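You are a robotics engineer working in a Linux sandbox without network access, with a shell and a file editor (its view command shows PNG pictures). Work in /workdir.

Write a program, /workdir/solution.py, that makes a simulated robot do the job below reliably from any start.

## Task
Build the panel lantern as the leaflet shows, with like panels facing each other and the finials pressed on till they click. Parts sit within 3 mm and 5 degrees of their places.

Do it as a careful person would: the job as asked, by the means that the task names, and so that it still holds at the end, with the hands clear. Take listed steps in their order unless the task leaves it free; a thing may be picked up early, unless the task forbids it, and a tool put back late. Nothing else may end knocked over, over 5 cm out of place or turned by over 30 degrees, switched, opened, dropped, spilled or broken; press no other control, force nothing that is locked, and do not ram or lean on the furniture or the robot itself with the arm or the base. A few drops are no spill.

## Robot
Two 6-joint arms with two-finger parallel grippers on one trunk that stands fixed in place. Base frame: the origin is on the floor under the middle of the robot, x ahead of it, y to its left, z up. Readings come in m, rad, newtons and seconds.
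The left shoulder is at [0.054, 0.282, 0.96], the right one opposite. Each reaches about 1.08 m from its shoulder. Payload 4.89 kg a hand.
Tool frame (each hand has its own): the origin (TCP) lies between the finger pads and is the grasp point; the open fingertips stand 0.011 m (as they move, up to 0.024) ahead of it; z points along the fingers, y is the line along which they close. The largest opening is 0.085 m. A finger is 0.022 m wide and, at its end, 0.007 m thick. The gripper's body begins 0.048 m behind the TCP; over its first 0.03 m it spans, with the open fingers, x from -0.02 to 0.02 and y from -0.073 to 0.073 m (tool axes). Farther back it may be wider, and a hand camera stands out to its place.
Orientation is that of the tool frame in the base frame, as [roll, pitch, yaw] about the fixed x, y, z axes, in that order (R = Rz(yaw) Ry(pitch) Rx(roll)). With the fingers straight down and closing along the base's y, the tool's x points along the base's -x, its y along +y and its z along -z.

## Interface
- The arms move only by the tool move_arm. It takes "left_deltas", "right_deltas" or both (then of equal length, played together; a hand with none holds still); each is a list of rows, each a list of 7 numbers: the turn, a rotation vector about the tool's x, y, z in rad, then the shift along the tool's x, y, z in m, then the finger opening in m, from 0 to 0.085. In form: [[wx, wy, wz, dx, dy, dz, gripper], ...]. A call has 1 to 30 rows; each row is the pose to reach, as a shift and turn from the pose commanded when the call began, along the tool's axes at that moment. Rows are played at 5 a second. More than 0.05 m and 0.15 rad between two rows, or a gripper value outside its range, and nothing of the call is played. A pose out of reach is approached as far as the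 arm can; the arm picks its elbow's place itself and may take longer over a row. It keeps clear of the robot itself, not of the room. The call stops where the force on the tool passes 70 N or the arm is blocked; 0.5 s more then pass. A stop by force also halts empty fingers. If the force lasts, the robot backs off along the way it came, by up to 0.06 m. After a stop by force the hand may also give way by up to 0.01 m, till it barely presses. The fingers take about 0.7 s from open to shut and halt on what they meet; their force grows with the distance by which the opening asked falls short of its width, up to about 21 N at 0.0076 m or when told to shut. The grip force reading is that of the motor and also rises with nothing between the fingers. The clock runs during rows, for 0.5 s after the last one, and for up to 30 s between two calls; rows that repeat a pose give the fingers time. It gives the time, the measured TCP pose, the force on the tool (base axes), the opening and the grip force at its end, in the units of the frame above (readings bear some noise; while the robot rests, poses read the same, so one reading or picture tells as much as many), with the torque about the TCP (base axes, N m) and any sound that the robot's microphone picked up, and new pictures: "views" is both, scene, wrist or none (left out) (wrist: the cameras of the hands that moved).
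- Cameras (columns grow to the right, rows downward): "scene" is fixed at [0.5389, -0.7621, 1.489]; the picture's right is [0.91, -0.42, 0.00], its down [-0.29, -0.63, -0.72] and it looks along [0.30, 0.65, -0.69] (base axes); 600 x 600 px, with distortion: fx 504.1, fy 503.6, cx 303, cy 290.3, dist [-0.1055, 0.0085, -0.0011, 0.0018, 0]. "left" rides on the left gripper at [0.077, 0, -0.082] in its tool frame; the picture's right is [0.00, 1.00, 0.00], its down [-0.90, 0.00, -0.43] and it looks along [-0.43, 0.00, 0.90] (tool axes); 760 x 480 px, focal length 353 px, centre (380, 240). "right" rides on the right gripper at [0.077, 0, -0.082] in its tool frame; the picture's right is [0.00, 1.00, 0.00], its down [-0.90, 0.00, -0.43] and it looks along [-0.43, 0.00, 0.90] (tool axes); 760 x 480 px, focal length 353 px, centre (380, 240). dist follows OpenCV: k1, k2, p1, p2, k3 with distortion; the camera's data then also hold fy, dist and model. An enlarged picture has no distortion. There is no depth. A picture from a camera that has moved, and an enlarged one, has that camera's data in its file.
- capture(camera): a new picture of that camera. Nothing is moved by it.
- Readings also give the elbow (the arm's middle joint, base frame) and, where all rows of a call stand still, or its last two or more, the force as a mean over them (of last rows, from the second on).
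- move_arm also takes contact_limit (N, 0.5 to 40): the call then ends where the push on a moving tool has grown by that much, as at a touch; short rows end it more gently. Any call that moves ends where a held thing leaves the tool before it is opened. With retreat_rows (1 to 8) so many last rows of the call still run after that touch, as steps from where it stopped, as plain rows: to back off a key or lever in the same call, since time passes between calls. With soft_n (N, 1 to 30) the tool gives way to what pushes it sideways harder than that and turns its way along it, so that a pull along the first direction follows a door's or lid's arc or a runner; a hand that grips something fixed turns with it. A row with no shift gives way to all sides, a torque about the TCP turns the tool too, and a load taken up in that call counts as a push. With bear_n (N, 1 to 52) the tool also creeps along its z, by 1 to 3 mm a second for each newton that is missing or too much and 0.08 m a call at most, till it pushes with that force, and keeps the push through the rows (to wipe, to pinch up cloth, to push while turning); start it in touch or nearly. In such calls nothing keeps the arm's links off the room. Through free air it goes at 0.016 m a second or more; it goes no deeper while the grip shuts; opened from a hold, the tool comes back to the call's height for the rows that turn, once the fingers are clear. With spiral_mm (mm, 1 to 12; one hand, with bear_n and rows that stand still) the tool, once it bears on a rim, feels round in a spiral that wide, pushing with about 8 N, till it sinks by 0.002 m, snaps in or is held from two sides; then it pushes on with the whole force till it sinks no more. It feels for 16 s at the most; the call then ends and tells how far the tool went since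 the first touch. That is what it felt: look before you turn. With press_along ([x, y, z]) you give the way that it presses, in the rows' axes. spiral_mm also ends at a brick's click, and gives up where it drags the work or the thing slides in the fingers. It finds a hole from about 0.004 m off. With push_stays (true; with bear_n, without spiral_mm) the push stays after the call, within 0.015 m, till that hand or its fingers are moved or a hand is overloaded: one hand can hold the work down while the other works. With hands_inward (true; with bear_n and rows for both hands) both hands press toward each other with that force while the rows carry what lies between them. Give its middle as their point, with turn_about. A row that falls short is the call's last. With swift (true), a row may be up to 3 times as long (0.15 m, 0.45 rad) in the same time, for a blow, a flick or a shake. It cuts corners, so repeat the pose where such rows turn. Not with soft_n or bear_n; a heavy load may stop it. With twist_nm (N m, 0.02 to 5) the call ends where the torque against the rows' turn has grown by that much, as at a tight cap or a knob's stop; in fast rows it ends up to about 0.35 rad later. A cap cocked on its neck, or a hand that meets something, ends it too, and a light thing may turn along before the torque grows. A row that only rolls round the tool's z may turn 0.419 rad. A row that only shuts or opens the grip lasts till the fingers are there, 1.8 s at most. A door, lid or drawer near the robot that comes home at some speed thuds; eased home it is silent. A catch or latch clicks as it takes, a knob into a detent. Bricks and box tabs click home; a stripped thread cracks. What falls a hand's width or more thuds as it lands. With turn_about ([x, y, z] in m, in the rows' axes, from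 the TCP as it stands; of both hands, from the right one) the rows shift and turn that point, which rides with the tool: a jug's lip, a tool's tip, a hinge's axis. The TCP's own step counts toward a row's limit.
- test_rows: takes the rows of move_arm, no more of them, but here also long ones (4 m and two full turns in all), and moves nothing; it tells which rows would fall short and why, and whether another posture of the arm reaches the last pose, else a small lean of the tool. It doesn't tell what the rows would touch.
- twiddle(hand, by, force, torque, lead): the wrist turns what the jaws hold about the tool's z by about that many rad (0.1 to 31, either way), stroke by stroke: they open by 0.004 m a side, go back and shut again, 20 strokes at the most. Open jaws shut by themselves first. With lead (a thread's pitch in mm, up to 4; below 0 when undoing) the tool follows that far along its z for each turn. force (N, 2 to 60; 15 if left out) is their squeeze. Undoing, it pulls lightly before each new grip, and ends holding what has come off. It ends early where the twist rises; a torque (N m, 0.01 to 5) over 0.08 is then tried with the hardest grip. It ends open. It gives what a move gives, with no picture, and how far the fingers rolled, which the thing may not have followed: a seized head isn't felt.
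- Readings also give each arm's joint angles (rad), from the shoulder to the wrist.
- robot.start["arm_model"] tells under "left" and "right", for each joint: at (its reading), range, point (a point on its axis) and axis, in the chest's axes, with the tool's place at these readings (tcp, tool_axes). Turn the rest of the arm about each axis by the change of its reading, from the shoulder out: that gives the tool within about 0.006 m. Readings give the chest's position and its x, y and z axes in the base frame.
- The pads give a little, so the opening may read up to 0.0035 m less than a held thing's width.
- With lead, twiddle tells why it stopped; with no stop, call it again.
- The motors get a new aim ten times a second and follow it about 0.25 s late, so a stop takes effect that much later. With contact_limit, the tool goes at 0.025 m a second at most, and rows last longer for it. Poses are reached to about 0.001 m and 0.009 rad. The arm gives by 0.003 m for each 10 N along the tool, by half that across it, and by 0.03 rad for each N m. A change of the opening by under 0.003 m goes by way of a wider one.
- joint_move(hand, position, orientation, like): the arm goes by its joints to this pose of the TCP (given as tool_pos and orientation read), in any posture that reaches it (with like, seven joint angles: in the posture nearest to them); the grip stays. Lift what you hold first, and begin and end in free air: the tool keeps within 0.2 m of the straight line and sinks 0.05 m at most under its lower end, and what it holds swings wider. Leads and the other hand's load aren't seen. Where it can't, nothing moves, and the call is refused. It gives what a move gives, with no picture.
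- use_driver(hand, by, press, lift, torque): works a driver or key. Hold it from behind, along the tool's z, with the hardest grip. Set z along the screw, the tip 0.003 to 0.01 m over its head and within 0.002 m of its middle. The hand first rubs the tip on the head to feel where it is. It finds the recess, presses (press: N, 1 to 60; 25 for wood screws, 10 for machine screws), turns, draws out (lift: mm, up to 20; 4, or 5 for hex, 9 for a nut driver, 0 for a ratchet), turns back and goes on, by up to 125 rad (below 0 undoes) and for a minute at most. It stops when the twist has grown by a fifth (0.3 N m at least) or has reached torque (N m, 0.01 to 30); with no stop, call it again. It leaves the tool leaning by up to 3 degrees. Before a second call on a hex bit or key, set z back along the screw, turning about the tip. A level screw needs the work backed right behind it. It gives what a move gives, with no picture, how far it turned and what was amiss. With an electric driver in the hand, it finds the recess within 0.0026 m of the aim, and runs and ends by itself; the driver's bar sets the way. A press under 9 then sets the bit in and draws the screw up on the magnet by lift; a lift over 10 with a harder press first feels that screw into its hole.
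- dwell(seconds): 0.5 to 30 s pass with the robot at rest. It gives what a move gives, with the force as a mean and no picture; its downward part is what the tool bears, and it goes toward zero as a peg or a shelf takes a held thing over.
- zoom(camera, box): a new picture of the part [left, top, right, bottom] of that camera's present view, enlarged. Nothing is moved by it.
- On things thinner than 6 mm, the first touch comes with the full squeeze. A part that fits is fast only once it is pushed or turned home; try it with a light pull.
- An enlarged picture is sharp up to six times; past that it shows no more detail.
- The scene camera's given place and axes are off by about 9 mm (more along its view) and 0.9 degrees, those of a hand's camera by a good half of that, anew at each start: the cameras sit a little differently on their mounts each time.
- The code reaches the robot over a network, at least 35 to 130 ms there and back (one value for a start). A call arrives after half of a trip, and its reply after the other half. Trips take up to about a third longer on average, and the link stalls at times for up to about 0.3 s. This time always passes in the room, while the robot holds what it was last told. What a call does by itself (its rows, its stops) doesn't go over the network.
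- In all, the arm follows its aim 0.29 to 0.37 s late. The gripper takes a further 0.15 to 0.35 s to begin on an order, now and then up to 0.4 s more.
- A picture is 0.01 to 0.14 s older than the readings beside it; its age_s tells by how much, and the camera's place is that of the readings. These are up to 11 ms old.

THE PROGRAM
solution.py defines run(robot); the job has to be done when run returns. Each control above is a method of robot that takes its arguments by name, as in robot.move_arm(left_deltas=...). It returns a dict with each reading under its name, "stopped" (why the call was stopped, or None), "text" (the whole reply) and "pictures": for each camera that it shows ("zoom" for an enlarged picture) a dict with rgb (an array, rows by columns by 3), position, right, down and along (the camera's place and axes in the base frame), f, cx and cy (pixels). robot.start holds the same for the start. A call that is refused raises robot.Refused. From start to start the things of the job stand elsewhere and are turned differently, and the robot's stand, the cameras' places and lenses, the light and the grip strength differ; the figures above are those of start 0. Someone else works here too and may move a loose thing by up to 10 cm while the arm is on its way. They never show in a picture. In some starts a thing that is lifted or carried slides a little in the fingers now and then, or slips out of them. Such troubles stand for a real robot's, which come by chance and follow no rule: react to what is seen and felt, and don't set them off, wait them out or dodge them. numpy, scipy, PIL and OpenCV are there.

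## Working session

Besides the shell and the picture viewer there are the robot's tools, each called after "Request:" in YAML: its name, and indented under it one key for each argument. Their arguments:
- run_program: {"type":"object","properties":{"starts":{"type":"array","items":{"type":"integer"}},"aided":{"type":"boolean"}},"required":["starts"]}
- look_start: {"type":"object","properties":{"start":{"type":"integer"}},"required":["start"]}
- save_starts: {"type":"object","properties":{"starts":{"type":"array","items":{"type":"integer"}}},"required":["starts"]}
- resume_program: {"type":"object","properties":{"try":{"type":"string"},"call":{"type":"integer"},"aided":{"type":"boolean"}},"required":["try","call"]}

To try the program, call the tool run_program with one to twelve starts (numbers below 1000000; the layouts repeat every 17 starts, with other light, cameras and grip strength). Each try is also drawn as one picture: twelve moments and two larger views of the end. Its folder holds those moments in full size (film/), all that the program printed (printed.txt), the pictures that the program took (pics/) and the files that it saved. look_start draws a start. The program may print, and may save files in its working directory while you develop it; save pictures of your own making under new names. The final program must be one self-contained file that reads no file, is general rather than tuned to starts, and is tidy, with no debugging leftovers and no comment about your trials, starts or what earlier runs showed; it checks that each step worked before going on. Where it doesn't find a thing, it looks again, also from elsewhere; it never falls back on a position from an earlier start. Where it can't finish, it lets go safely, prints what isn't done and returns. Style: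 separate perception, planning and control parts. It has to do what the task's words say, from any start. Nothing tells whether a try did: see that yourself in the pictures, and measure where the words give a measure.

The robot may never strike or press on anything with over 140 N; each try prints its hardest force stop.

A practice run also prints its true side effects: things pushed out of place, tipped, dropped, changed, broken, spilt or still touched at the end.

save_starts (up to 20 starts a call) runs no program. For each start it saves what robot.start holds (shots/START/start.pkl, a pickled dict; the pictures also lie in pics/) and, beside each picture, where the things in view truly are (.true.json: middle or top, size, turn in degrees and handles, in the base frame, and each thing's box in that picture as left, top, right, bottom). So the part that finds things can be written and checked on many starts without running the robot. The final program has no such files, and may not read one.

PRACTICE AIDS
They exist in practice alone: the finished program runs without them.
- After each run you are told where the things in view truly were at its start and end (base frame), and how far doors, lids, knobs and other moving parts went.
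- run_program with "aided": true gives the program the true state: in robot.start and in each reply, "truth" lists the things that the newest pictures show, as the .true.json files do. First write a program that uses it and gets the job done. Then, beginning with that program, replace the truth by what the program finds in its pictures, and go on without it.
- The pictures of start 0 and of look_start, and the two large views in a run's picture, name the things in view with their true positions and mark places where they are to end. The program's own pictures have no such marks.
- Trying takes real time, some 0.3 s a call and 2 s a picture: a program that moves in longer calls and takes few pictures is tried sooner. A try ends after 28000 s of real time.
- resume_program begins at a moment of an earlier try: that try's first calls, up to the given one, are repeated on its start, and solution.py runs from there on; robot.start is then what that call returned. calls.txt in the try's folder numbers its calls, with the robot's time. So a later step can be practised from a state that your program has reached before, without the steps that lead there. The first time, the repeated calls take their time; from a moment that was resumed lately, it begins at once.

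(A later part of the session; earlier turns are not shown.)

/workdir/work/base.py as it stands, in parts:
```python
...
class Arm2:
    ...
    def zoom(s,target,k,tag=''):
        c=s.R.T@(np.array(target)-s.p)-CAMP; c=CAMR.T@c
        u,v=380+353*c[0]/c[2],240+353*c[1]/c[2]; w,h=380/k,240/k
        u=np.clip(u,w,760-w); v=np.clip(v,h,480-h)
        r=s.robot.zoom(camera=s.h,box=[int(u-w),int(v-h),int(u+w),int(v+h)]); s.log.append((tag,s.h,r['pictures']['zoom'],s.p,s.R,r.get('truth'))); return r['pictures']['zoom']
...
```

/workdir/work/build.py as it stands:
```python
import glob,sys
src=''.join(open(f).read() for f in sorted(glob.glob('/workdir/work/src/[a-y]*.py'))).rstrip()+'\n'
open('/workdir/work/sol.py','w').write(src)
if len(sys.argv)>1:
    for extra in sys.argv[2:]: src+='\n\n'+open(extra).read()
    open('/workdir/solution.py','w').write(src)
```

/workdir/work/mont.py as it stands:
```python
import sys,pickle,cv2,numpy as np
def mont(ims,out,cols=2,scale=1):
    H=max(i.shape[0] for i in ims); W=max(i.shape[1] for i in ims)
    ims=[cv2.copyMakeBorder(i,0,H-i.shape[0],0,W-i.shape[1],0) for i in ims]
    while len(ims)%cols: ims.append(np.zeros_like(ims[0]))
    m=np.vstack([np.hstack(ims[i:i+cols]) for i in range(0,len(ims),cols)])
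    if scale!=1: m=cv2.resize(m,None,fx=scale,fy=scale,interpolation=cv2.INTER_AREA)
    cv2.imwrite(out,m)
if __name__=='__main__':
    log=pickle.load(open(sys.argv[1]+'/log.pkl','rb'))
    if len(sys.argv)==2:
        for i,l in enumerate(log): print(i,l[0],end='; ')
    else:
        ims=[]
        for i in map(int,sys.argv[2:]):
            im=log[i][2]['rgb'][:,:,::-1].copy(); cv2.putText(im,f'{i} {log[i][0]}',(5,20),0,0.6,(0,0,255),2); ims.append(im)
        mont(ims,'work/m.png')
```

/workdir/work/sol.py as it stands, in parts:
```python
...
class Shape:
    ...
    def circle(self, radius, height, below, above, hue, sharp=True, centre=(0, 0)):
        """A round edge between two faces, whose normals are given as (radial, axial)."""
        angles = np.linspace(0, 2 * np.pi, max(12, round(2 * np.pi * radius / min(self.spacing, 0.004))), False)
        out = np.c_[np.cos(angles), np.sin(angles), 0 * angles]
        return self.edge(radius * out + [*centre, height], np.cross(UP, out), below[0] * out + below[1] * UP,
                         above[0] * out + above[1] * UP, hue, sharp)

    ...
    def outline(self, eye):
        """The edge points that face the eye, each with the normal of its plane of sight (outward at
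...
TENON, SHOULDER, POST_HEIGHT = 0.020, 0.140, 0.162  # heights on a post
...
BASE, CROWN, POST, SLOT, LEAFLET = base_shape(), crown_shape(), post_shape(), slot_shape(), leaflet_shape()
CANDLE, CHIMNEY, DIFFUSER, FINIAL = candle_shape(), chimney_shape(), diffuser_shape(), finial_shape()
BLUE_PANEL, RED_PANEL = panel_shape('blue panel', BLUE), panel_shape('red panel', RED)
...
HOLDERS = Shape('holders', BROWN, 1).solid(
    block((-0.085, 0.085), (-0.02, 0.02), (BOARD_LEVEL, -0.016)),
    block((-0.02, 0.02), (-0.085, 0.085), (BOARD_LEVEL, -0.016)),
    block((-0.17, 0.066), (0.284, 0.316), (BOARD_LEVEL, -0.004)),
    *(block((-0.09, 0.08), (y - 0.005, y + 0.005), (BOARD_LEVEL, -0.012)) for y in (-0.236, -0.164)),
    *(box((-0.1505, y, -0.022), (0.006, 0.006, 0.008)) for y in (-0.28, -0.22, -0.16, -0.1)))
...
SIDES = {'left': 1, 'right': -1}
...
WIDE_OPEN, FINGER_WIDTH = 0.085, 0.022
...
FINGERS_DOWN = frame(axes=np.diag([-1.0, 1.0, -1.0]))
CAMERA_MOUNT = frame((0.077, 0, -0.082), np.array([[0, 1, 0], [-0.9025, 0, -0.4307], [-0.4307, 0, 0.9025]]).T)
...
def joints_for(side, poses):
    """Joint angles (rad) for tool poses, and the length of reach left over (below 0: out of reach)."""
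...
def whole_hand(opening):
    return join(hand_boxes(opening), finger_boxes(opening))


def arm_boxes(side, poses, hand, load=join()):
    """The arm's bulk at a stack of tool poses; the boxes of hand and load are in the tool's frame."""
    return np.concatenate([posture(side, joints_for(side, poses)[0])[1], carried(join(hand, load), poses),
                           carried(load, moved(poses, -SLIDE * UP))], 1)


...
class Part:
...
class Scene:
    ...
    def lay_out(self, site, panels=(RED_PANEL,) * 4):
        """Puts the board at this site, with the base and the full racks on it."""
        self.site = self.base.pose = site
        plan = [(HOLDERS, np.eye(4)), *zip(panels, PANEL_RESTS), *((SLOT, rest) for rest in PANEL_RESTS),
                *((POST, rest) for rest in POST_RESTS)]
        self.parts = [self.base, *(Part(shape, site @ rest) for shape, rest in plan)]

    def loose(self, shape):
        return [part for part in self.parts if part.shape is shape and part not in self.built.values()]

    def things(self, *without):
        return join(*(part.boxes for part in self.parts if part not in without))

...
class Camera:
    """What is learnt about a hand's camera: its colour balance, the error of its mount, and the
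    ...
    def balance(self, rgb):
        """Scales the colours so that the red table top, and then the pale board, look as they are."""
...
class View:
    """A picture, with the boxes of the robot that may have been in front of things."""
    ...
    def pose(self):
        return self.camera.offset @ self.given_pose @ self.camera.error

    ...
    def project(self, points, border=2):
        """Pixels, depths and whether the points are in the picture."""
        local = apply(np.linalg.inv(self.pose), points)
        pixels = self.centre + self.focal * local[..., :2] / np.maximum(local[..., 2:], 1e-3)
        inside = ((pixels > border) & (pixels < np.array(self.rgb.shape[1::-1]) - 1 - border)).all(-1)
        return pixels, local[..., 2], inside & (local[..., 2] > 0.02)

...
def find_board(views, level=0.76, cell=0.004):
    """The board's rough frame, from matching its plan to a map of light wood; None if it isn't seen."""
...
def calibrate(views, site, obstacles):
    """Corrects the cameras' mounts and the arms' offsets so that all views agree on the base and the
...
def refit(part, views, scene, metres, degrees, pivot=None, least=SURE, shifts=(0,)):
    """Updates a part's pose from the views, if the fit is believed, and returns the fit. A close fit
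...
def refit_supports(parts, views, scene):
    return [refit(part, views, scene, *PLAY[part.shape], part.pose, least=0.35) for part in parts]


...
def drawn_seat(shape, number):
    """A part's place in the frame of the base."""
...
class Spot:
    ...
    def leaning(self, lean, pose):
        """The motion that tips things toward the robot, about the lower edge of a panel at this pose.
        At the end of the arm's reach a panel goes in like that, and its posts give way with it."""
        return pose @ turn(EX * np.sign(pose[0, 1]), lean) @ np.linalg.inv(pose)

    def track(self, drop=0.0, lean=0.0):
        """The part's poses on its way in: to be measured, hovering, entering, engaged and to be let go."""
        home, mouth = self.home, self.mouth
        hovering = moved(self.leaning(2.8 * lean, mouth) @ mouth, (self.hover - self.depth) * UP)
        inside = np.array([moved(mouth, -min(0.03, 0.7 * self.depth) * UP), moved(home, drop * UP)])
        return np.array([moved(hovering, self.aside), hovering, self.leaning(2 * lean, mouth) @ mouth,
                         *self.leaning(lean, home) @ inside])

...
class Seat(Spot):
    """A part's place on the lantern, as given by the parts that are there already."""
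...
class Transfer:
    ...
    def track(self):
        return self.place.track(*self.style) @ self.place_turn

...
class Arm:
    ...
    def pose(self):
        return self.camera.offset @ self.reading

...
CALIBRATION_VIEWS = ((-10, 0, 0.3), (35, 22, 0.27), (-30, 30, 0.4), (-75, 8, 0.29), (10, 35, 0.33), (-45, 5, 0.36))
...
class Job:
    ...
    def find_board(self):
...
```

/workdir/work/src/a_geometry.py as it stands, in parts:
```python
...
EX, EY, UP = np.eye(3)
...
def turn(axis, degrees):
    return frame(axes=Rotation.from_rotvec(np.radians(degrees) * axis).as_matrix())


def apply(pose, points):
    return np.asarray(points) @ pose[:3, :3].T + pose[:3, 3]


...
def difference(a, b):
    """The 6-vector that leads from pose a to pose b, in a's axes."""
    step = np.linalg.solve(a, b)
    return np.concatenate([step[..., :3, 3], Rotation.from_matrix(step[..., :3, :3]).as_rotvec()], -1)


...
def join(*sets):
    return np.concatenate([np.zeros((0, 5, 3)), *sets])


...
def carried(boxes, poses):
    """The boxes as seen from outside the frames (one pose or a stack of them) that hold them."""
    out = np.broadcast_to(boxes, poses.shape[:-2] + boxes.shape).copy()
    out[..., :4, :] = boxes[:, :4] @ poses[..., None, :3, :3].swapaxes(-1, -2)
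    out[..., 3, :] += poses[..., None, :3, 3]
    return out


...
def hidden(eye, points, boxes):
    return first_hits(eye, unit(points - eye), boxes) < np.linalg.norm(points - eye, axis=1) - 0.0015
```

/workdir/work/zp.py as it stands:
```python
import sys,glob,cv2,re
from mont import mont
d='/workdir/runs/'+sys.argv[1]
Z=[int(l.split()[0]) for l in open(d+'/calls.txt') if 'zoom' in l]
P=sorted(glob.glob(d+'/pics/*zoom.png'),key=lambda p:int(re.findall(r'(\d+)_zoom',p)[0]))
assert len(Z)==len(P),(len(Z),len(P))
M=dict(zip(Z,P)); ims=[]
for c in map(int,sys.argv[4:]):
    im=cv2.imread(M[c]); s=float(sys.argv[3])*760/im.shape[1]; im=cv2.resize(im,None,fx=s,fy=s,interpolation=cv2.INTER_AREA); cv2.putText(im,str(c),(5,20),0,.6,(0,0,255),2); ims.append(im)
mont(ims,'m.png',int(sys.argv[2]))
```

View /workdir/work/m.png

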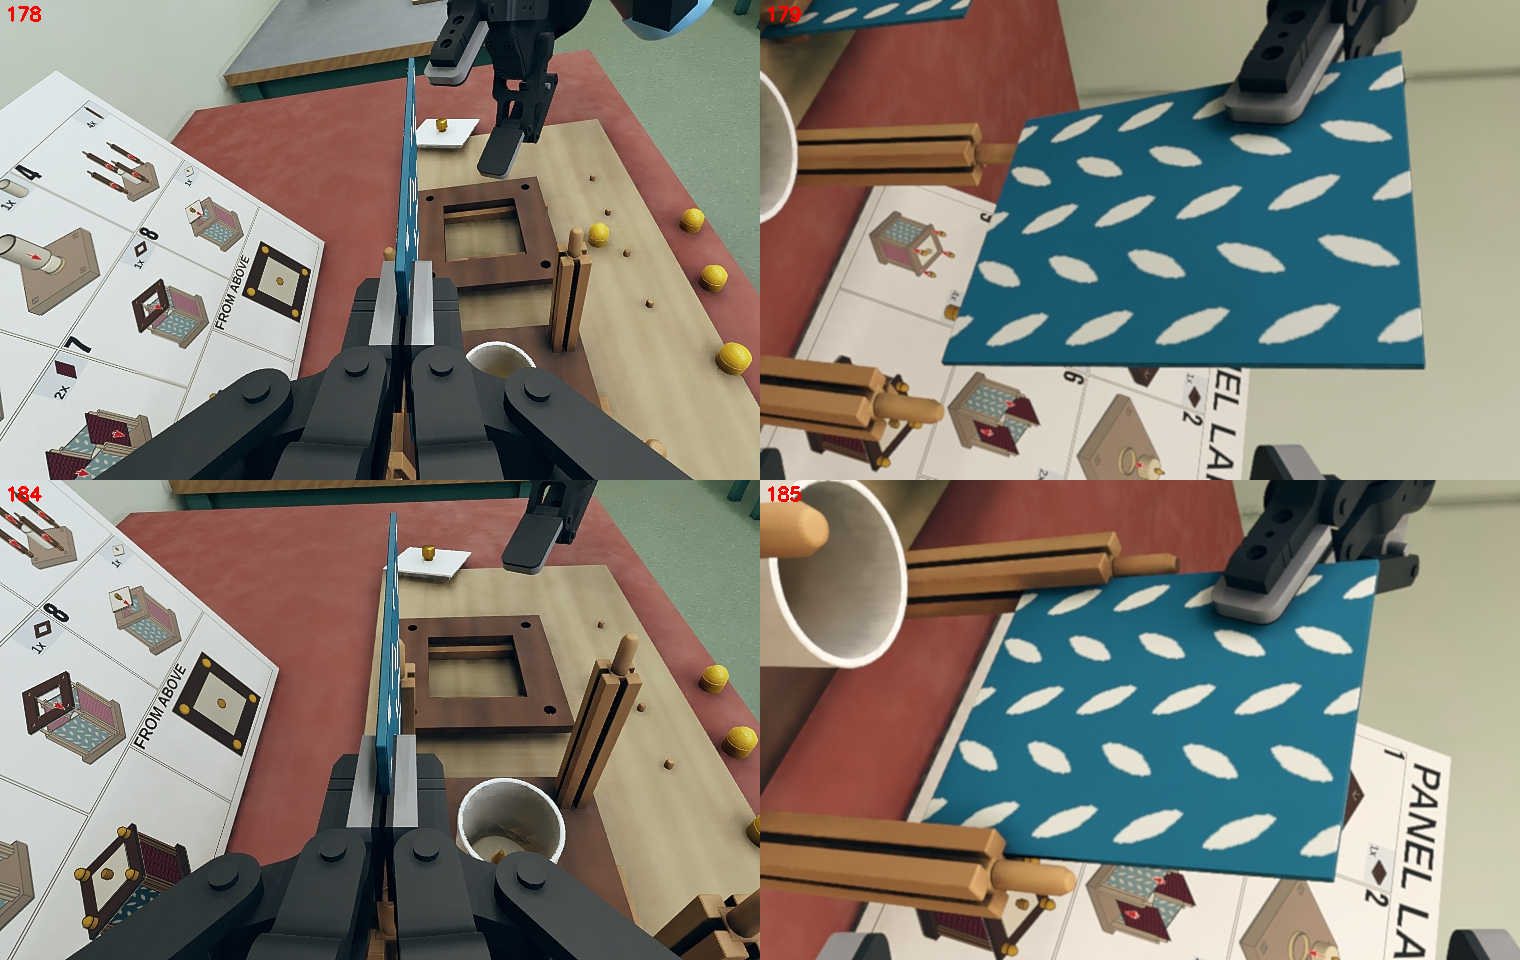

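```bash
cd /workdir/work; cat src/c1_robot.py | sed -n 1,104p; sed -n 1,30p src/a_geometry.py; cat viz.py; cat > rp.py <<'E'
import sys,glob,cv2,re,json,pickle,os
from sol import *
np.set_printoptions(suppress=True,precision=1,linewidth=200)
def load(run):
    d='/workdir/runs/'+run
    Z=[int(l.split()[0]) for l in open(d+'/calls.txt') if 'zoom' in l]
    P=sorted(glob.glob(d+'/pics/*zoom.png'),key=lambda p:int(re.findall(r'(\d+)_zoom',p)[0]))
    return dict(zip(Z,P))
def pic(p):
    c=json.load(open(p[:-4]+'.json')); c['rgb']=cv2.imread(p)[:,:,::-1]; return c
def tool(v): return v.camera.offset@v.given_pose@np.linalg.inv(CAMERA_MOUNT)
def setup(run):
    M=load(run); Z=list(M); cams={s:Camera() for s in SIDES}; sc=Scene(); f='/tmp/cal_%s.pkl'%run
    if os.path.exists(f):
        site,cams=pickle.load(open(f,'rb')); sc.lay_out(site); return M,cams,sc
    vs=[]
    for z,s in zip(Z[:10],['left','right']+['left']*4+['right']*4):
        v=View(pic(M[z]),cams[s],join()); v.robot_boxes=join(*arm_boxes(s,tool(v)[None],whole_hand(WIDE_OPEN))); vs.append(v)
        if len(vs)<3: cams[s].balance(v.rgb)
    sc.lay_out(find_board(vs[:2]))
    racked = join(*(part.boxes for part in sc.parts if part.shape not in (BASE, HOLDERS)))
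    poses=calibrate(vs,sc.site,carried(racked,np.linalg.inv(sc.site))); sc.lay_out(poses[BASE])
    pickle.dump((poses[BASE],cams),open(f,'wb')); return M,cams,sc
def pair(M,cams,z,widths):
    vs=[View(pic(M[z+k]),cams[s],join()) for k,s in enumerate(SIDES)]
    rb=join(*(join(*arm_boxes(s,tool(v)[None],whole_hand(w))) for s,v,w in zip(SIDES,vs,widths)))
    for v in vs: v.robot_boxes=rb
    return vs
def draw(vs,parts,out,sc=None):
    from mont import mont
    ims=[]
    for v in vs:
        im=v.rgb[:,:,::-1].copy()
        for p in parts:
            pts=apply(p.pose,p.shape.outline(apply(np.linalg.inv(p.pose),v.eye))[0])
            if sc: pts=pts[~hidden(v.eye,pts,join(sc.things(),v.robot_boxes))]
            px,_,ins=v.project(pts)
            for q in px[ins]: cv2.circle(im,tuple(np.round(q).astype(int)),1,(0,255,0),-1)
        ims.append(im)
    mont(ims,out,2)
E
cat > t_g1.py <<'E'
from rp import *
M,cams,sc=setup('038_start1201'); Z=list(M); prs=[z for z in Z if z+1 in M]; print(prs, sc.site[:3,3]*1000)
posts=sc.loose(POST)
sc.parts.append(Part(CHIMNEY,sc.site.copy()))
rel=lambda p:(p-sc.site[:3,3])*1000
for k,z in enumerate([p for p in prs if p<170][-7::2]):
    p=posts[3-k]; p.pose=sc.base.pose@drawn_seat(POST,k); sc.built[POST,k]=p
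    vs=pair(M,cams,z,(0.036,0.085)); refit_supports([sc.base],vs,sc); f=refit(p,vs,sc,0.001,1.2,least=.4,shifts=np.outer((0,0.007),UP))
    print('post',k,z,'%.2f/%d'%(f.score,f.count),rel(apply(p.pose,POST_HEIGHT*UP)),rel(p.pose[:3,3]))
seat=Seat(sc,BLUE_PANEL,0); pan=sc.loose(RED_PANEL)[2]; pan.shape=BLUE_PANEL
for z,idx in ((178,0),(184,3)):
    vs=pair(M,cams,z,(0.002,0.085)); print('tool',rel(tool(vs[0])[:3,3]),tool(vs[0])[:3,:3].round(3).tolist(), 'slack',joints_for('left',tool(vs[0]))[1])
    lean=np.degrees(np.arcsin(abs(tool(vs[0])[2,1])))/(2.8 if idx==0 else 1); print('lean',lean)
    pan.pose=seat.track(0.03,lean)[idx] if idx==0 else tool(vs[0])@np.linalg.inv(grip)
    if idx==3:
        for p in seat.posts: p.pose=seat.leaning(lean,seat.home)@p.pose
        pickle.dump((sc.site,sc.base.pose,[p.pose for p in seat.posts],pan.pose),open('/tmp/g.pkl','wb'))
    fs=refit_supports(seat.supports,vs,sc)
    for f,p in zip(fs[1:],seat.posts): print(z,'%.2f/%d'%(f.score,f.count),rel(apply(f.pose,POST_HEIGHT*UP)),rel(f.pose[:3,3]),np.degrees(difference(sc.site,f.pose)[3:]))
    f=refit(pan,vs,sc,(0.003,0.001,0.003),(1.5,5,1.5),tool(vs[0]),0.35); print('panel %.2f/%d'%(f.score,f.count),rel(apply(pan.pose,[(-.0525,0,0),(.0525,0,0)])).ravel())
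    grip=np.linalg.solve(pan.pose,tool(vs[0])); print('span',1000*np.linalg.norm(np.subtract(*seat.tops)))
    draw(vs,[pan,*seat.posts],'m%d.png'%(idx>0),sc)
cv2.imwrite('m.png',np.vstack([cv2.imread('m0.png'),cv2.imread('m1.png')]))
E
python3 build.py; time python3 t_g1.py
```

```text
# ======================================================================================
# The robot's build: kinematics and bulk of an arm (the right one mirrors the left one)
# ======================================================================================

SIDES = {'left': 1, 'right': -1}
SHOULDER_POINT = np.array([0.06, 0.42, 0.96])
UPPER_ARM, FOREARM, WRIST_OFFSET, WRIST_LINK, HAND_LENGTH = 0.425, 0.392, 0.134, 0.1, 0.242
JOINT_LOW = np.array([-2.9, -1.6, -0.1, -1.08, 0.14, -2.9])
JOINT_HIGH = np.array([2.9, 1.9, 2.6, 4.7, 2.9, 2.9])
WIDE_OPEN, FINGER_WIDTH = 0.085, 0.022
SLIDE = 0.018  # room that is left under a load, which may slide down in the fingers
FINGERS_DOWN = frame(axes=np.diag([-1.0, 1.0, -1.0]))
CAMERA_MOUNT = frame((0.077, 0, -0.082), np.array([[0, 1, 0], [-0.9025, 0, -0.4307], [-0.4307, 0, 0.9025]]).T)


def arm_plane(heading):
    out = np.stack([np.cos(heading), np.sin(heading), 0 * heading], -1)
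    return out, np.cross(UP, out)


def joints_for(side, poses):
    """Joint angles (rad) for tool poses, and the length of reach left over (below 0: out of reach)."""
    mirror = np.array([1, SIDES[side], 1])
    x, z, tcp = (poses[..., :3, k] * mirror for k in (0, 2, 3))
    wrist = tcp - HAND_LENGTH * z - SHOULDER_POINT
    distance = np.maximum(np.hypot(wrist[..., 0], wrist[..., 1]), WRIST_OFFSET)
    heading = np.arctan2(wrist[..., 1], wrist[..., 0]) + np.arcsin(WRIST_OFFSET / distance)
    out, across = arm_plane(heading)
    link = unit(np.cross(z, across))
    joint = wrist - WRIST_LINK * link
    ahead, height = np.sum(joint * out, -1), joint[..., 2]
    stretch = np.hypot(ahead, height)
    elbow = np.arccos(np.clip((stretch ** 2 - UPPER_ARM ** 2 - FOREARM ** 2) / (2 * UPPER_ARM * FOREARM), -1, 1))
    lift = np.arctan2(ahead, height) - np.arctan2(FOREARM * np.sin(elbow), UPPER_ARM + FOREARM * np.cos(elbow))
    joints = np.stack([-heading, lift, elbow, lift + elbow - np.arctan2(-link[..., 2], np.sum(link * out, -1)),
                       np.arccos(np.clip(-np.sum(z * across, -1), -1, 1)),
                       np.arctan2(np.sum(np.cross(link, x) * z, -1), -np.sum(link * x, -1))], -1)
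    within = np.minimum(joints - JOINT_LOW, JOINT_HIGH - joints).min(-1)
    return joints, np.minimum(UPPER_ARM + FOREARM - stretch, 0.3 * within)


def posture(side, joints):
    """The tool poses for a stack of joint angles, and boxes round the links of the arm."""
    q = joints.T[..., None]
    mirror = np.array([1, SIDES[side], 1])
    out, across = arm_plane(-joints[:, 0])
    elbow = SHOULDER_POINT + UPPER_ARM * (np.sin(q[1]) * out + np.cos(q[1]) * UP)
    joint = elbow + FOREARM * (np.sin(q[1] + q[2]) * out + np.cos(q[1] + q[2]) * UP)
    link = np.cos(q[1] + q[2] - q[3]) * out - np.sin(q[1] + q[2] - q[3]) * UP
    bend = joint - WRIST_OFFSET * across
    wrist = bend + WRIST_LINK * link
    z = -across * np.cos(q[4]) - np.cross(link, across) * np.sin(q[4])
    x = np.cross(z, link) * np.sin(q[5]) - link * np.cos(q[5])
    poses = np.tile(np.eye(4), (len(joints), 1, 1))
    poses[:, :3] = np.stack([x * mirror, np.cross(z * mirror, x * mirror), z * mirror,
                             (wrist + HAND_LENGTH * z) * mirror], -1)
    inward = WRIST_OFFSET * across
    links = np.stack([beams(SHOULDER_POINT - inward, elbow - inward, across, 0.13, 0.13),
                      beams(elbow + 0.055 * across, elbow - inward - 0.07 * across, link, 0.14, 0.14),
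                      beams(elbow, joint, across, 0.1, 0.1),
                      beams(joint + 0.06 * across, bend, link, 0.085, 0.085),
                      beams(bend - 0.06 * link, wrist, across, 0.08, 0.08),
                      beams(wrist - 0.06 * z, wrist + 0.07 * z, link, 0.08, 0.08)], 1)
    links[:, :, :4] *= mirror
    return poses, links


def fingertips(opening):
    """How far the fingertips stand ahead of the tool's origin."""
    return 0.024 - 0.013 * (opening / WIDE_OPEN) ** 2


def finger_boxes(opening):
    """The outer halves of the fingers, in the tool's frame."""
    tip, face, across = fingertips(opening), opening / 2, (-FINGER_WIDTH / 2, FINGER_WIDTH / 2)
    return join(*(block(across, (s * face, s * (face + thickness)), (tip - back, tip - front))
                  for s in (-1, 1) for thickness, front, back in ((0.007, 0, 0.037), (0.013, 0.007, 0.045))))


def hand_boxes(opening):
    """The rest of the gripper, and its camera."""
    tip, face = fingertips(opening), opening / 2
    boxes = [drum(0.039, -0.18, -0.085), block((-0.02, 0.02), (-0.04, 0.04), (-0.09, -0.051)),
             block((0.068, 0.102), (-0.02, 0.02), (-0.112, -0.078)),
             block((0.03, 0.08), (-0.01, 0.01), (-0.118, -0.094)),
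             block((-0.058, -0.03), (-0.02, 0.02), (-0.118, -0.08))]
    for s in (-1, 1):
        root, knuckle = np.array([0, s * (face + 0.012), tip - 0.042]), np.array([0, s * (0.056 + 0.2 * face), -0.068])
        boxes += [beams(root, knuckle, EX, 0.028, 0.02)[None],
                  beams(root, np.array([0, s * 0.014, -0.07]), EX, 0.038, 0.012)[None],
                  block((-0.014, 0.014), (s * 0.03, knuckle[1] + s * 0.008), (-0.09, -0.06))]
    return join(*boxes)


def whole_hand(opening):
    return join(hand_boxes(opening), finger_boxes(opening))


def arm_boxes(side, poses, hand, load=join()):
    """The arm's bulk at a stack of tool poses; the boxes of hand and load are in the tool's frame."""
    return np.concatenate([posture(side, joints_for(side, poses)[0])[1], carried(join(hand, load), poses),
                           carried(load, moved(poses, -SLIDE * UP))], 1)


"""Builds the panel lantern: candle, chimney, posts, panels, crown, diffuser and finials.

The hand cameras are calibrated on the lantern's base and all parts are found by fitting their
edges to pictures. Each part is fetched with a planned grasp, measured in the hand just above its
place, felt into it with a light force and checked after the hand has let go.

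Lengths are in metres, angles in degrees unless named otherwise, poses are 4 x 4 matrices.
"""
import contextlib
import itertools
import re
from dataclasses import dataclass, field, replace

import cv2
import numpy as np
from scipy import ndimage
from scipy.optimize import least_squares
from scipy.spatial.transform import Rotation

# ======================================================================================
# Geometry: poses and oriented boxes
# ======================================================================================

EX, EY, UP = np.eye(3)


def unit(v):
    return v / np.maximum(np.linalg.norm(v, axis=-1, keepdims=True), 1e-12)


import sys; sys.path.insert(0,'/workdir/work')
import numpy as np,cv2
import sol as S
from mont import mont
def image(view,k=1):
    im=np.clip(view.rgb*view.camera.gain,0,255).astype(np.uint8)[:,:,::-1].copy()
    return cv2.resize(im,None,fx=k,fy=k,interpolation=cv2.INTER_CUBIC) if k!=1 else im
def draw(im,view,shape,pose,obst=None,k=1,col=(0,255,0)):
    P,N,h,o=shape.outline(S.apply(np.linalg.inv(pose),view.eye)); P=S.apply(pose,P)
    uv,_,ins=view.project(P); ok=ins&~S.hidden(view.eye,P,S.join(S.join() if obst is None else obst,view.robot_boxes,S.carried(shape.boxes,pose)))
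    for p,oo in zip(uv[ok],o[ok]): cv2.circle(im,tuple(np.round(((p+.5)*k-.5)*16).astype(int)),16,col if oo else (255,0,255),-1,cv2.LINE_AA,4)
def drawboxes(im,view,boxes,k=1,col=(255,255,0)):
    C=S.corners(boxes).reshape(-1,8,3)
    for c in C:
        uv,z,_=view.project(c)
        for i in range(8):
            for b in (1,2,4):
                if not i&b and min(z[i],z[i|b])>0.015 and abs(uv[[i,i|b]]).max()<5000: cv2.line(im,tuple(np.round((uv[i]+.5)*k-.5).astype(int)),tuple(np.round((uv[i|b]+.5)*k-.5).astype(int)),col,1)
def crop(im,view,pts,k=1,m=20):
    uv=view.project(pts)[0]*k; a=np.maximum(uv.min(0)-m,0).astype(int); b=(uv.max(0)+m).astype(int); return im[a[1]:b[1],a[0]:b[0]]
def support(im,view,shape,pose,obst,k=1):
    P,N,h,o=shape.outline(S.apply(np.linalg.inv(pose),view.eye)); P=S.apply(pose,P)
    uv,_,ins=view.project(P,4); ok=ins&~S.hidden(view.eye,P,S.join(obst,view.robot_boxes,S.carried(shape.boxes,pose)))
    t=S.trace(shape,pose,view,obst,pose,np.full(6,1e-4),1)
    if t is None: return
    sup=t.support(np.zeros(6),1.6*t.blur).max(1)
    for p,q in zip(uv[ok],sup): cv2.circle(im,tuple(np.round(((p+.5)*k-.5)*16).astype(int)),24,(0,int(255*min(1,q*1.3)),int(255*(1-q))),-1,cv2.LINE_AA,4)
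def panel(view,parts,obst,size=380,boxes=None):
    pts=np.vstack([p.points for p in parts[:1]]); uv=np.clip(view.project(pts)[0],0,[760,480]); k=min(4,size/(np.ptp(uv,axis=0).max()+8))
    im=image(view,k)
    for p in parts: support(im,view,p.shape,p.pose,S.join(obst,*[q.boxes for q in parts if q is not p]),k)
    if boxes is not None: drawboxes(im,view,boxes,k)
    c=(uv.min(0)+uv.max(0))/2*k; return cv2.getRectSubPix(im,(size,size),(float(c[0]),float(c[1])))
[29, 38, 79, 88, 100, 109, 118, 127, 137, 146, 155, 168, 178, 184, 189, 252, 261, 276, 285, 299, 308, 321, 330, 343, 352, 365, 374, 387, 398] [912.6  -0.6 770.5]
post 0 109 0.52/344 [ 61.3 -52.7 146.6] [ 60.9 -55.1 -15.4]
post 1 127 0.46/333 [ 59.7  62.4 152.4] [74.9 61.6 -8.9]
post 2 146 0.35/318 [-49.  -57.2 144. ] [-48.8 -57.2 -18. ]
post 3 168 0.40/353 [-51.1  58.8 144.1] [-51.   58.8 -17.9]
tool [ 26.8  52.6 241.7] [[-0.155, -0.987, 0.034], [-0.323, 0.018, -0.946], [0.934, -0.157, -0.321]] slack 0.03543762650666593
lean 3.233843415945066
178 0.52/123 [ 61.3 -45.9 145. ] [ 60.6 -53.8 -16.8] [-2.8  0.3  2.5]
178 0.32/136 [ 61.4  61.3 152.5] [74.9 61.6 -8.9] [-0.  -4.8  0.8]
panel 0.48/184 [ 49.1 -38.5 152.7  47.7  66.5 152.7]
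span 108.61191759814379
tool [ 51.   52.  183.4] [[-0.038, -0.999, 0.012], [-0.316, 0.001, -0.949], [0.948, -0.04, -0.315]] slack 0.012838734893037218
lean 2.263799787454161
184 0.43/144 [ 53.4 -47.3 144.7] [ 61.  -53.6 -17. ] [-2.3 -2.7  0.7]
184 0.33/177 [ 51.   64.4 151.2] [74.8 62.  -9. ] [-0.8 -8.5 -2.4]
panel 0.60/146 [ 66.2 -37.8  94.1  62.4  67.1  92.1]
span 109.88914060737275
real	0m5.111s
user	0m7.713s
sys	0m0.264s
```

```bash
cd /workdir/work; cat > t_g0.py <<'E'
from rp import *
for run in sorted(os.listdir('/workdir/runs'))[-12:]:
    M=load(run); out=[]
    for z in list(M)[2:14]:
        v=View(pic(M[z]),Camera(),join()); T=tool(v)
        c=[(np.degrees(np.linalg.norm(difference(T,turn(UP, SIDES[s] * h) @ turn(EY, -t) @ FINGERS_DOWN)[3:])),s[0]+str(i)) for s in SIDES for i,(h,t,d) in enumerate(CALIBRATION_VIEWS)]
        out.append(min(c)[1] if min(c)[0]<2 else '-')
    print(run,*out)
E
python3 t_g0.py
```

```text
038_start1200 l0 l1 l2 l3 r0 r1 r2 r3 - - - -
038_start1201 l2 r1 r2 r3 - - l2 l2 - l2 - -
038_start1202 l0 l1 l2 l3 r0 r1 r2 r3 - - - -
038_start1203 l1 l2 l3 r0 r1 r2 r3 - - - - -
038_start1204 l0 l1 l2 l3 r0 r1 r2 r3 - - - -
038_start1205 l0 l1 l2 l3 r0 r1 r2 r3 - - - -
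038_start1206 l0 l1 l2 l3 r1 r2 r3 - - - l2 -
038_start1207 l1 l2 r1 r2 r3 - - - l2 - l2 -
038_start1208 l0 l1 l2 l3 r0 r1 r2 r3 - - - -
038_start1209 l0 l1 l2 l3 r0 r1 r2 r3 - - - -
038_start1210 l0 l1 l2 l3 r0 r1 r2 r3 - - l2 l2
038_start1211 l2 r0 r1 r2 r3 - - - - r2 - r2
```

```bash
cd /workdir/work; rm -f /tmp/cal_*; python3 - <<'E'
s=open('rp.py').read()
s=s.replace("    for z,s in zip(Z[:10],['left','right']+['left']*4+['right']*4):\n","""    sides=['left','right']
    for z in Z[2:14]:
        T=tool(View(pic(M[z]),Camera(),join()))
        c=min((np.degrees(np.linalg.norm(difference(T,turn(UP, SIDES[s] * h) @ turn(EY, -t) @ FINGERS_DOWN)[3:])),s) for s in SIDES for i,(h,t,d) in enumerate(CALIBRATION_VIEWS))
        if c[0]>2: break
        sides.append(c[1])
    for z,s in zip(Z,sides):
""")
open('rp.py','w').write(s)
E
time python3 t_g1.py
```

```text
[29, 38, 79, 88, 100, 109, 118, 127, 137, 146, 155, 168, 178, 184, 189, 252, 261, 276, 285, 299, 308, 321, 330, 343, 352, 365, 374, 387, 398] [919.5  -0.1 776.9]
post 0 109 0.80/282 [ 58.1 -57.4 142.4] [ 58.1 -57.6 -19.6]
post 1 127 0.78/312 [ 58.4  58.1 141.9] [ 58.3  57.8 -20.1]
post 2 146 0.79/311 [-57.1 -57.3 142.3] [-57.3 -57.3 -19.7]
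post 3 168 0.83/308 [-57.3  58.2 142.1] [-57.8  58.3 -19.9]
tool [ 23.2  52.5 235. ] [[-0.149, -0.988, 0.05], [-0.326, 0.001, -0.945], [0.934, -0.157, -0.322]] slack 0.03602038318065526
lean 3.230331162609376
178 0.72/103 [ 58.5 -57.6 142.3] [ 58.1 -57.6 -19.7] [ 0.   0.1 -0.3]
178 0.64/160 [ 57.6  57.3 142.3] [ 58.2  57.8 -19.7] [ 0.2 -0.2 -0.8]
panel 0.65/199 [ 38.6 -51.7 147.8  39.   53.2 148.5]
span 114.88558203570946
tool [ 47.4  52.4 176.7] [[-0.032, -0.999, 0.028], [-0.317, -0.017, -0.948], [0.948, -0.039, -0.316]] slack 0.013504815471970244
lean 2.2547634585482297
184 0.72/166 [ 50.6 -58.6 143.4] [ 58.6 -57.7 -18.4] [ 0.3 -2.8  0.5]
184 0.71/124 [ 51.8  59.3 142.1] [ 59.   58.  -19.7] [-0.5 -2.5 -1. ]
panel 0.66/190 [ 53.8 -53.5  90.4  52.6  51.4  89.2]
span 117.99228250138204
real	0m4.732s
user	0m7.252s
sys	0m0.279s
```

View /workdir/work/m.png

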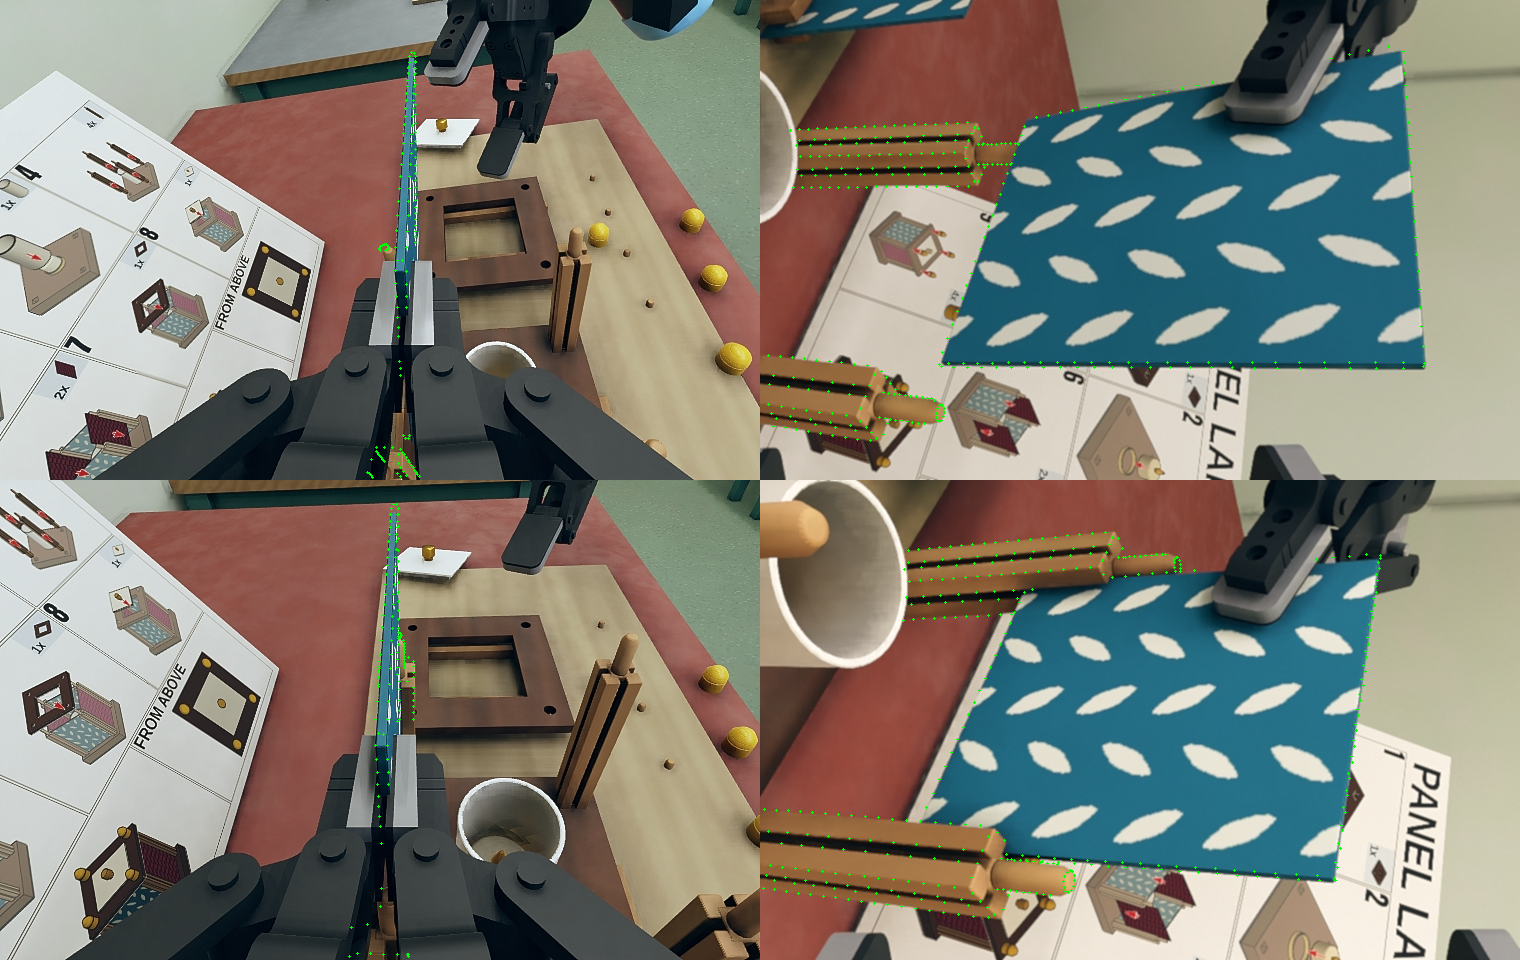

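```bash
cd /workdir/work; python3 zp.py 038_start1201 2 0.95 189 190 193 195 197 203
```

```text
(no output)
```

View /workdir/work/m.png

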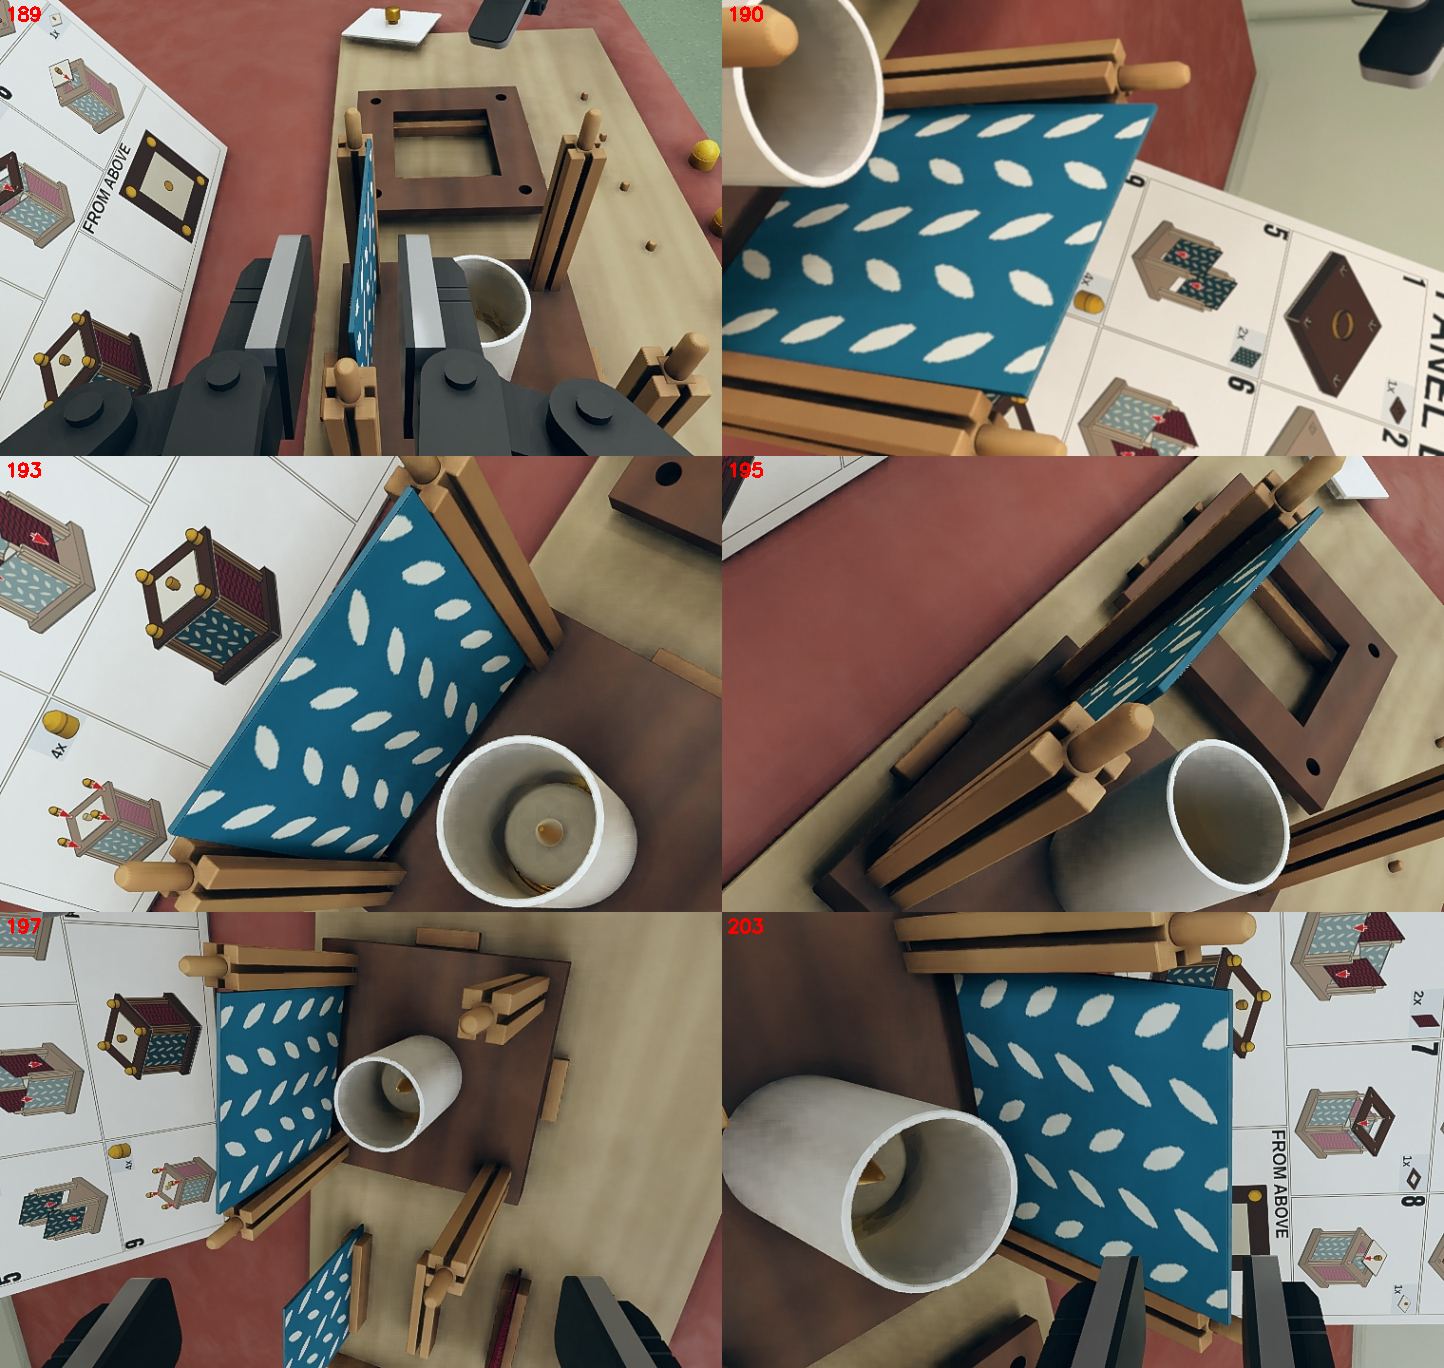

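```bash
cd /workdir; cat > solution.py <<'E'
def run(robot):
    print(robot.start['text'])
    for cam in ('left','right'):
        r=robot.zoom(camera=cam,box=[95,60,665,420])
        for t in r.get('truth') or []:
            if any(n in t['name'] for n in ('post','panel')) and abs(t['centre'][1])<0.1: print(cam,{k:v for k,v in t.items() if k not in('box','size')})
E
```

```text
(no output)
```

Request:
resume_program:
  try: "038_start1201"
  call: 186
  aided: true

```text
start 1201: the program ran to its end; ended at 415 s after 2 calls; force stops 0; side effects: ln panel0 is still touched; picture: runs/039_start1201/film.png
truly, at the start (base frame, m): battery candle middle [0.728, 0.165, 0.773], turned 179.0 degrees; opal chimney middle [0.783, -0.402, 0.789], turned 144.0 degrees; grooved post middle [0.769, 0.3, 0.835], turned -90.0 degrees; grooved post middle [0.834, 0.3, 0.835], turned -90.0 degrees; grooved post middle [0.899, 0.3, 0.835], turned -90.0 degrees; grooved post middle [0.964, 0.3, 0.835], turned -90.0 degrees; fabric panel middle [0.9, 0.19, 0.811], turned -90.0 degrees; fabric panel middle [0.768, 0.19, 0.811], turned -90.0 degrees; fabric panel middle [0.965, 0.19, 0.811], turned -90.0 degrees; fabric panel middle [0.835, 0.19, 0.811], turned -90.0 degrees; crown frame middle [0.914, -0.2, 0.769], turned -90.0 degrees; opal diffuser middle [0.953, -0.425, 0.763], turned -20.0 degrees; finial middle [0.687, -0.198, 0.752], turned 103.0 degrees; finial middle [0.792, -0.182, 0.764], turned -22.0 degrees; finial middle [0.701, -0.124, 0.752], turned 104.0 degrees; finial middle [0.729, -0.041, 0.764], turned -91.0 degrees
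truly, at the end (base frame, m): battery candle middle [0.919, -0.001, 0.799], turned 178.0 degrees; opal chimney middle [0.918, -0.001, 0.815], turned 162.0 degrees; grooved post middle [0.977, -0.058, 0.839], turned -90.0 degrees; grooved post middle [0.973, 0.06, 0.84], turned -90.0 degrees; grooved post middle [0.861, -0.058, 0.839], turned -91.0 degrees; grooved post middle [0.861, 0.057, 0.839], turned -90.0 degrees; fabric panel middle [0.97, 0.004, 0.908], turned -90.0 degrees; fabric panel middle [0.769, 0.19, 0.811], turned -90.0 degrees; fabric panel middle [0.964, 0.19, 0.811], turned -90.0 degrees; fabric panel middle [0.834, 0.19, 0.811], turned -90.0 degrees; crown frame middle [0.914, -0.2, 0.769], turned -90.0 degrees; finial middle [0.687, -0.198, 0.752], turned 103.0 degrees; finial middle [0.792, -0.182, 0.764], turned -22.0 degrees; finial middle [0.701, -0.124, 0.752], turned 104.0 degrees; finial middle [0.729, -0.041, 0.764], turned -91.0 degrees; lantern base middle [0.919, 0.0, 0.769], turned -90.0 degrees
t: 414.9
left_tool_pos: [0.9689, 0.0563, 0.9378]
left_orientation: [-3.035, -1.236, -1.67]
left_wrist_force: [1.6, -0.2, 0.0]
left_ft_torque: [-0.06, -0.14, -0.01]
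left_gripper_width: 0.0022
left_grasp_force: 31.0
left_joint angles: [0.002, 1.361, 0.0, 0.302, 1.703, 0.333, 1.578]
left_elbow: [0.4761, 0.4133, 1.0496]
right_tool_pos: [0.9126, -0.1064, 0.9744]
right_orientation: [1.923, -0.082, 2.592]
right_wrist_force: [-0.3, -0.6, 0.1]
right_ft_torque: [-0.03, -0.01, 0.0]
right_gripper_width: 0.0851
right_grasp_force: 0.0
right_joint angles: [-0.023, 0.974, 0.0, 1.194, 3.084, 0.6, 1.093]
right_elbow: [0.412, -0.4197, 1.1985]
left joints allow a turn about the tool's z of: [4.538, -1.396]
chest position: [0.0, -0.0001, 0.9602]
chest axes: [[1.0, 0.0, 0.0], [0.0, 1.0, 0.0], [0.0, 0.0, 1.0]]
left {'name': 'grooved post', 'centre': [0.977, -0.058, 0.839], 'yaw': -90.0, 'tilt': 0, 'foot_top_z': [0.758, 0.92]}
left {'name': 'grooved post', 'centre': [0.973, 0.061, 0.84], 'yaw': -90.0, 'tilt': 4, 'foot_top_z': [0.758, 0.921]}
left {'name': 'grooved post', 'centre': [0.861, -0.058, 0.839], 'yaw': -91.0, 'tilt': 0, 'foot_top_z': [0.758, 0.92]}
left {'name': 'grooved post', 'centre': [0.861, 0.057, 0.839], 'yaw': -90.0, 'tilt': 0, 'foot_top_z': [0.758, 0.92]}
left {'name': 'fabric panel', 'centre': [0.97, 0.004, 0.908], 'yaw': -90.0, 'tilt': 2, 'foot_top_z': [0.848, 0.967]}
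right {'name': 'grooved post', 'centre': [0.977, -0.058, 0.839], 'yaw': -90.0, 'tilt': 0, 'foot_top_z': [0.758, 0.92]}
right {'name': 'grooved post', 'centre': [0.973, 0.061, 0.84], 'yaw': -90.0, 'tilt': 4, 'foot_top_z': [0.758, 0.921]}
right {'name': 'grooved post', 'centre': [0.861, -0.058, 0.839], 'yaw': -91.0, 'tilt': 0, 'foot_top_z': [0.758, 0.92]}
right {'name': 'grooved post', 'centre': [0.861, 0.057, 0.839], 'yaw': -90.0, 'tilt': 0, 'foot_top_z': [0.758, 0.92]}
right {'name': 'fabric panel', 'centre': [0.97, 0.004, 0.908], 'yaw': -90.0, 'tilt': 2, 'foot_top_z': [0.848, 0.967]}
```

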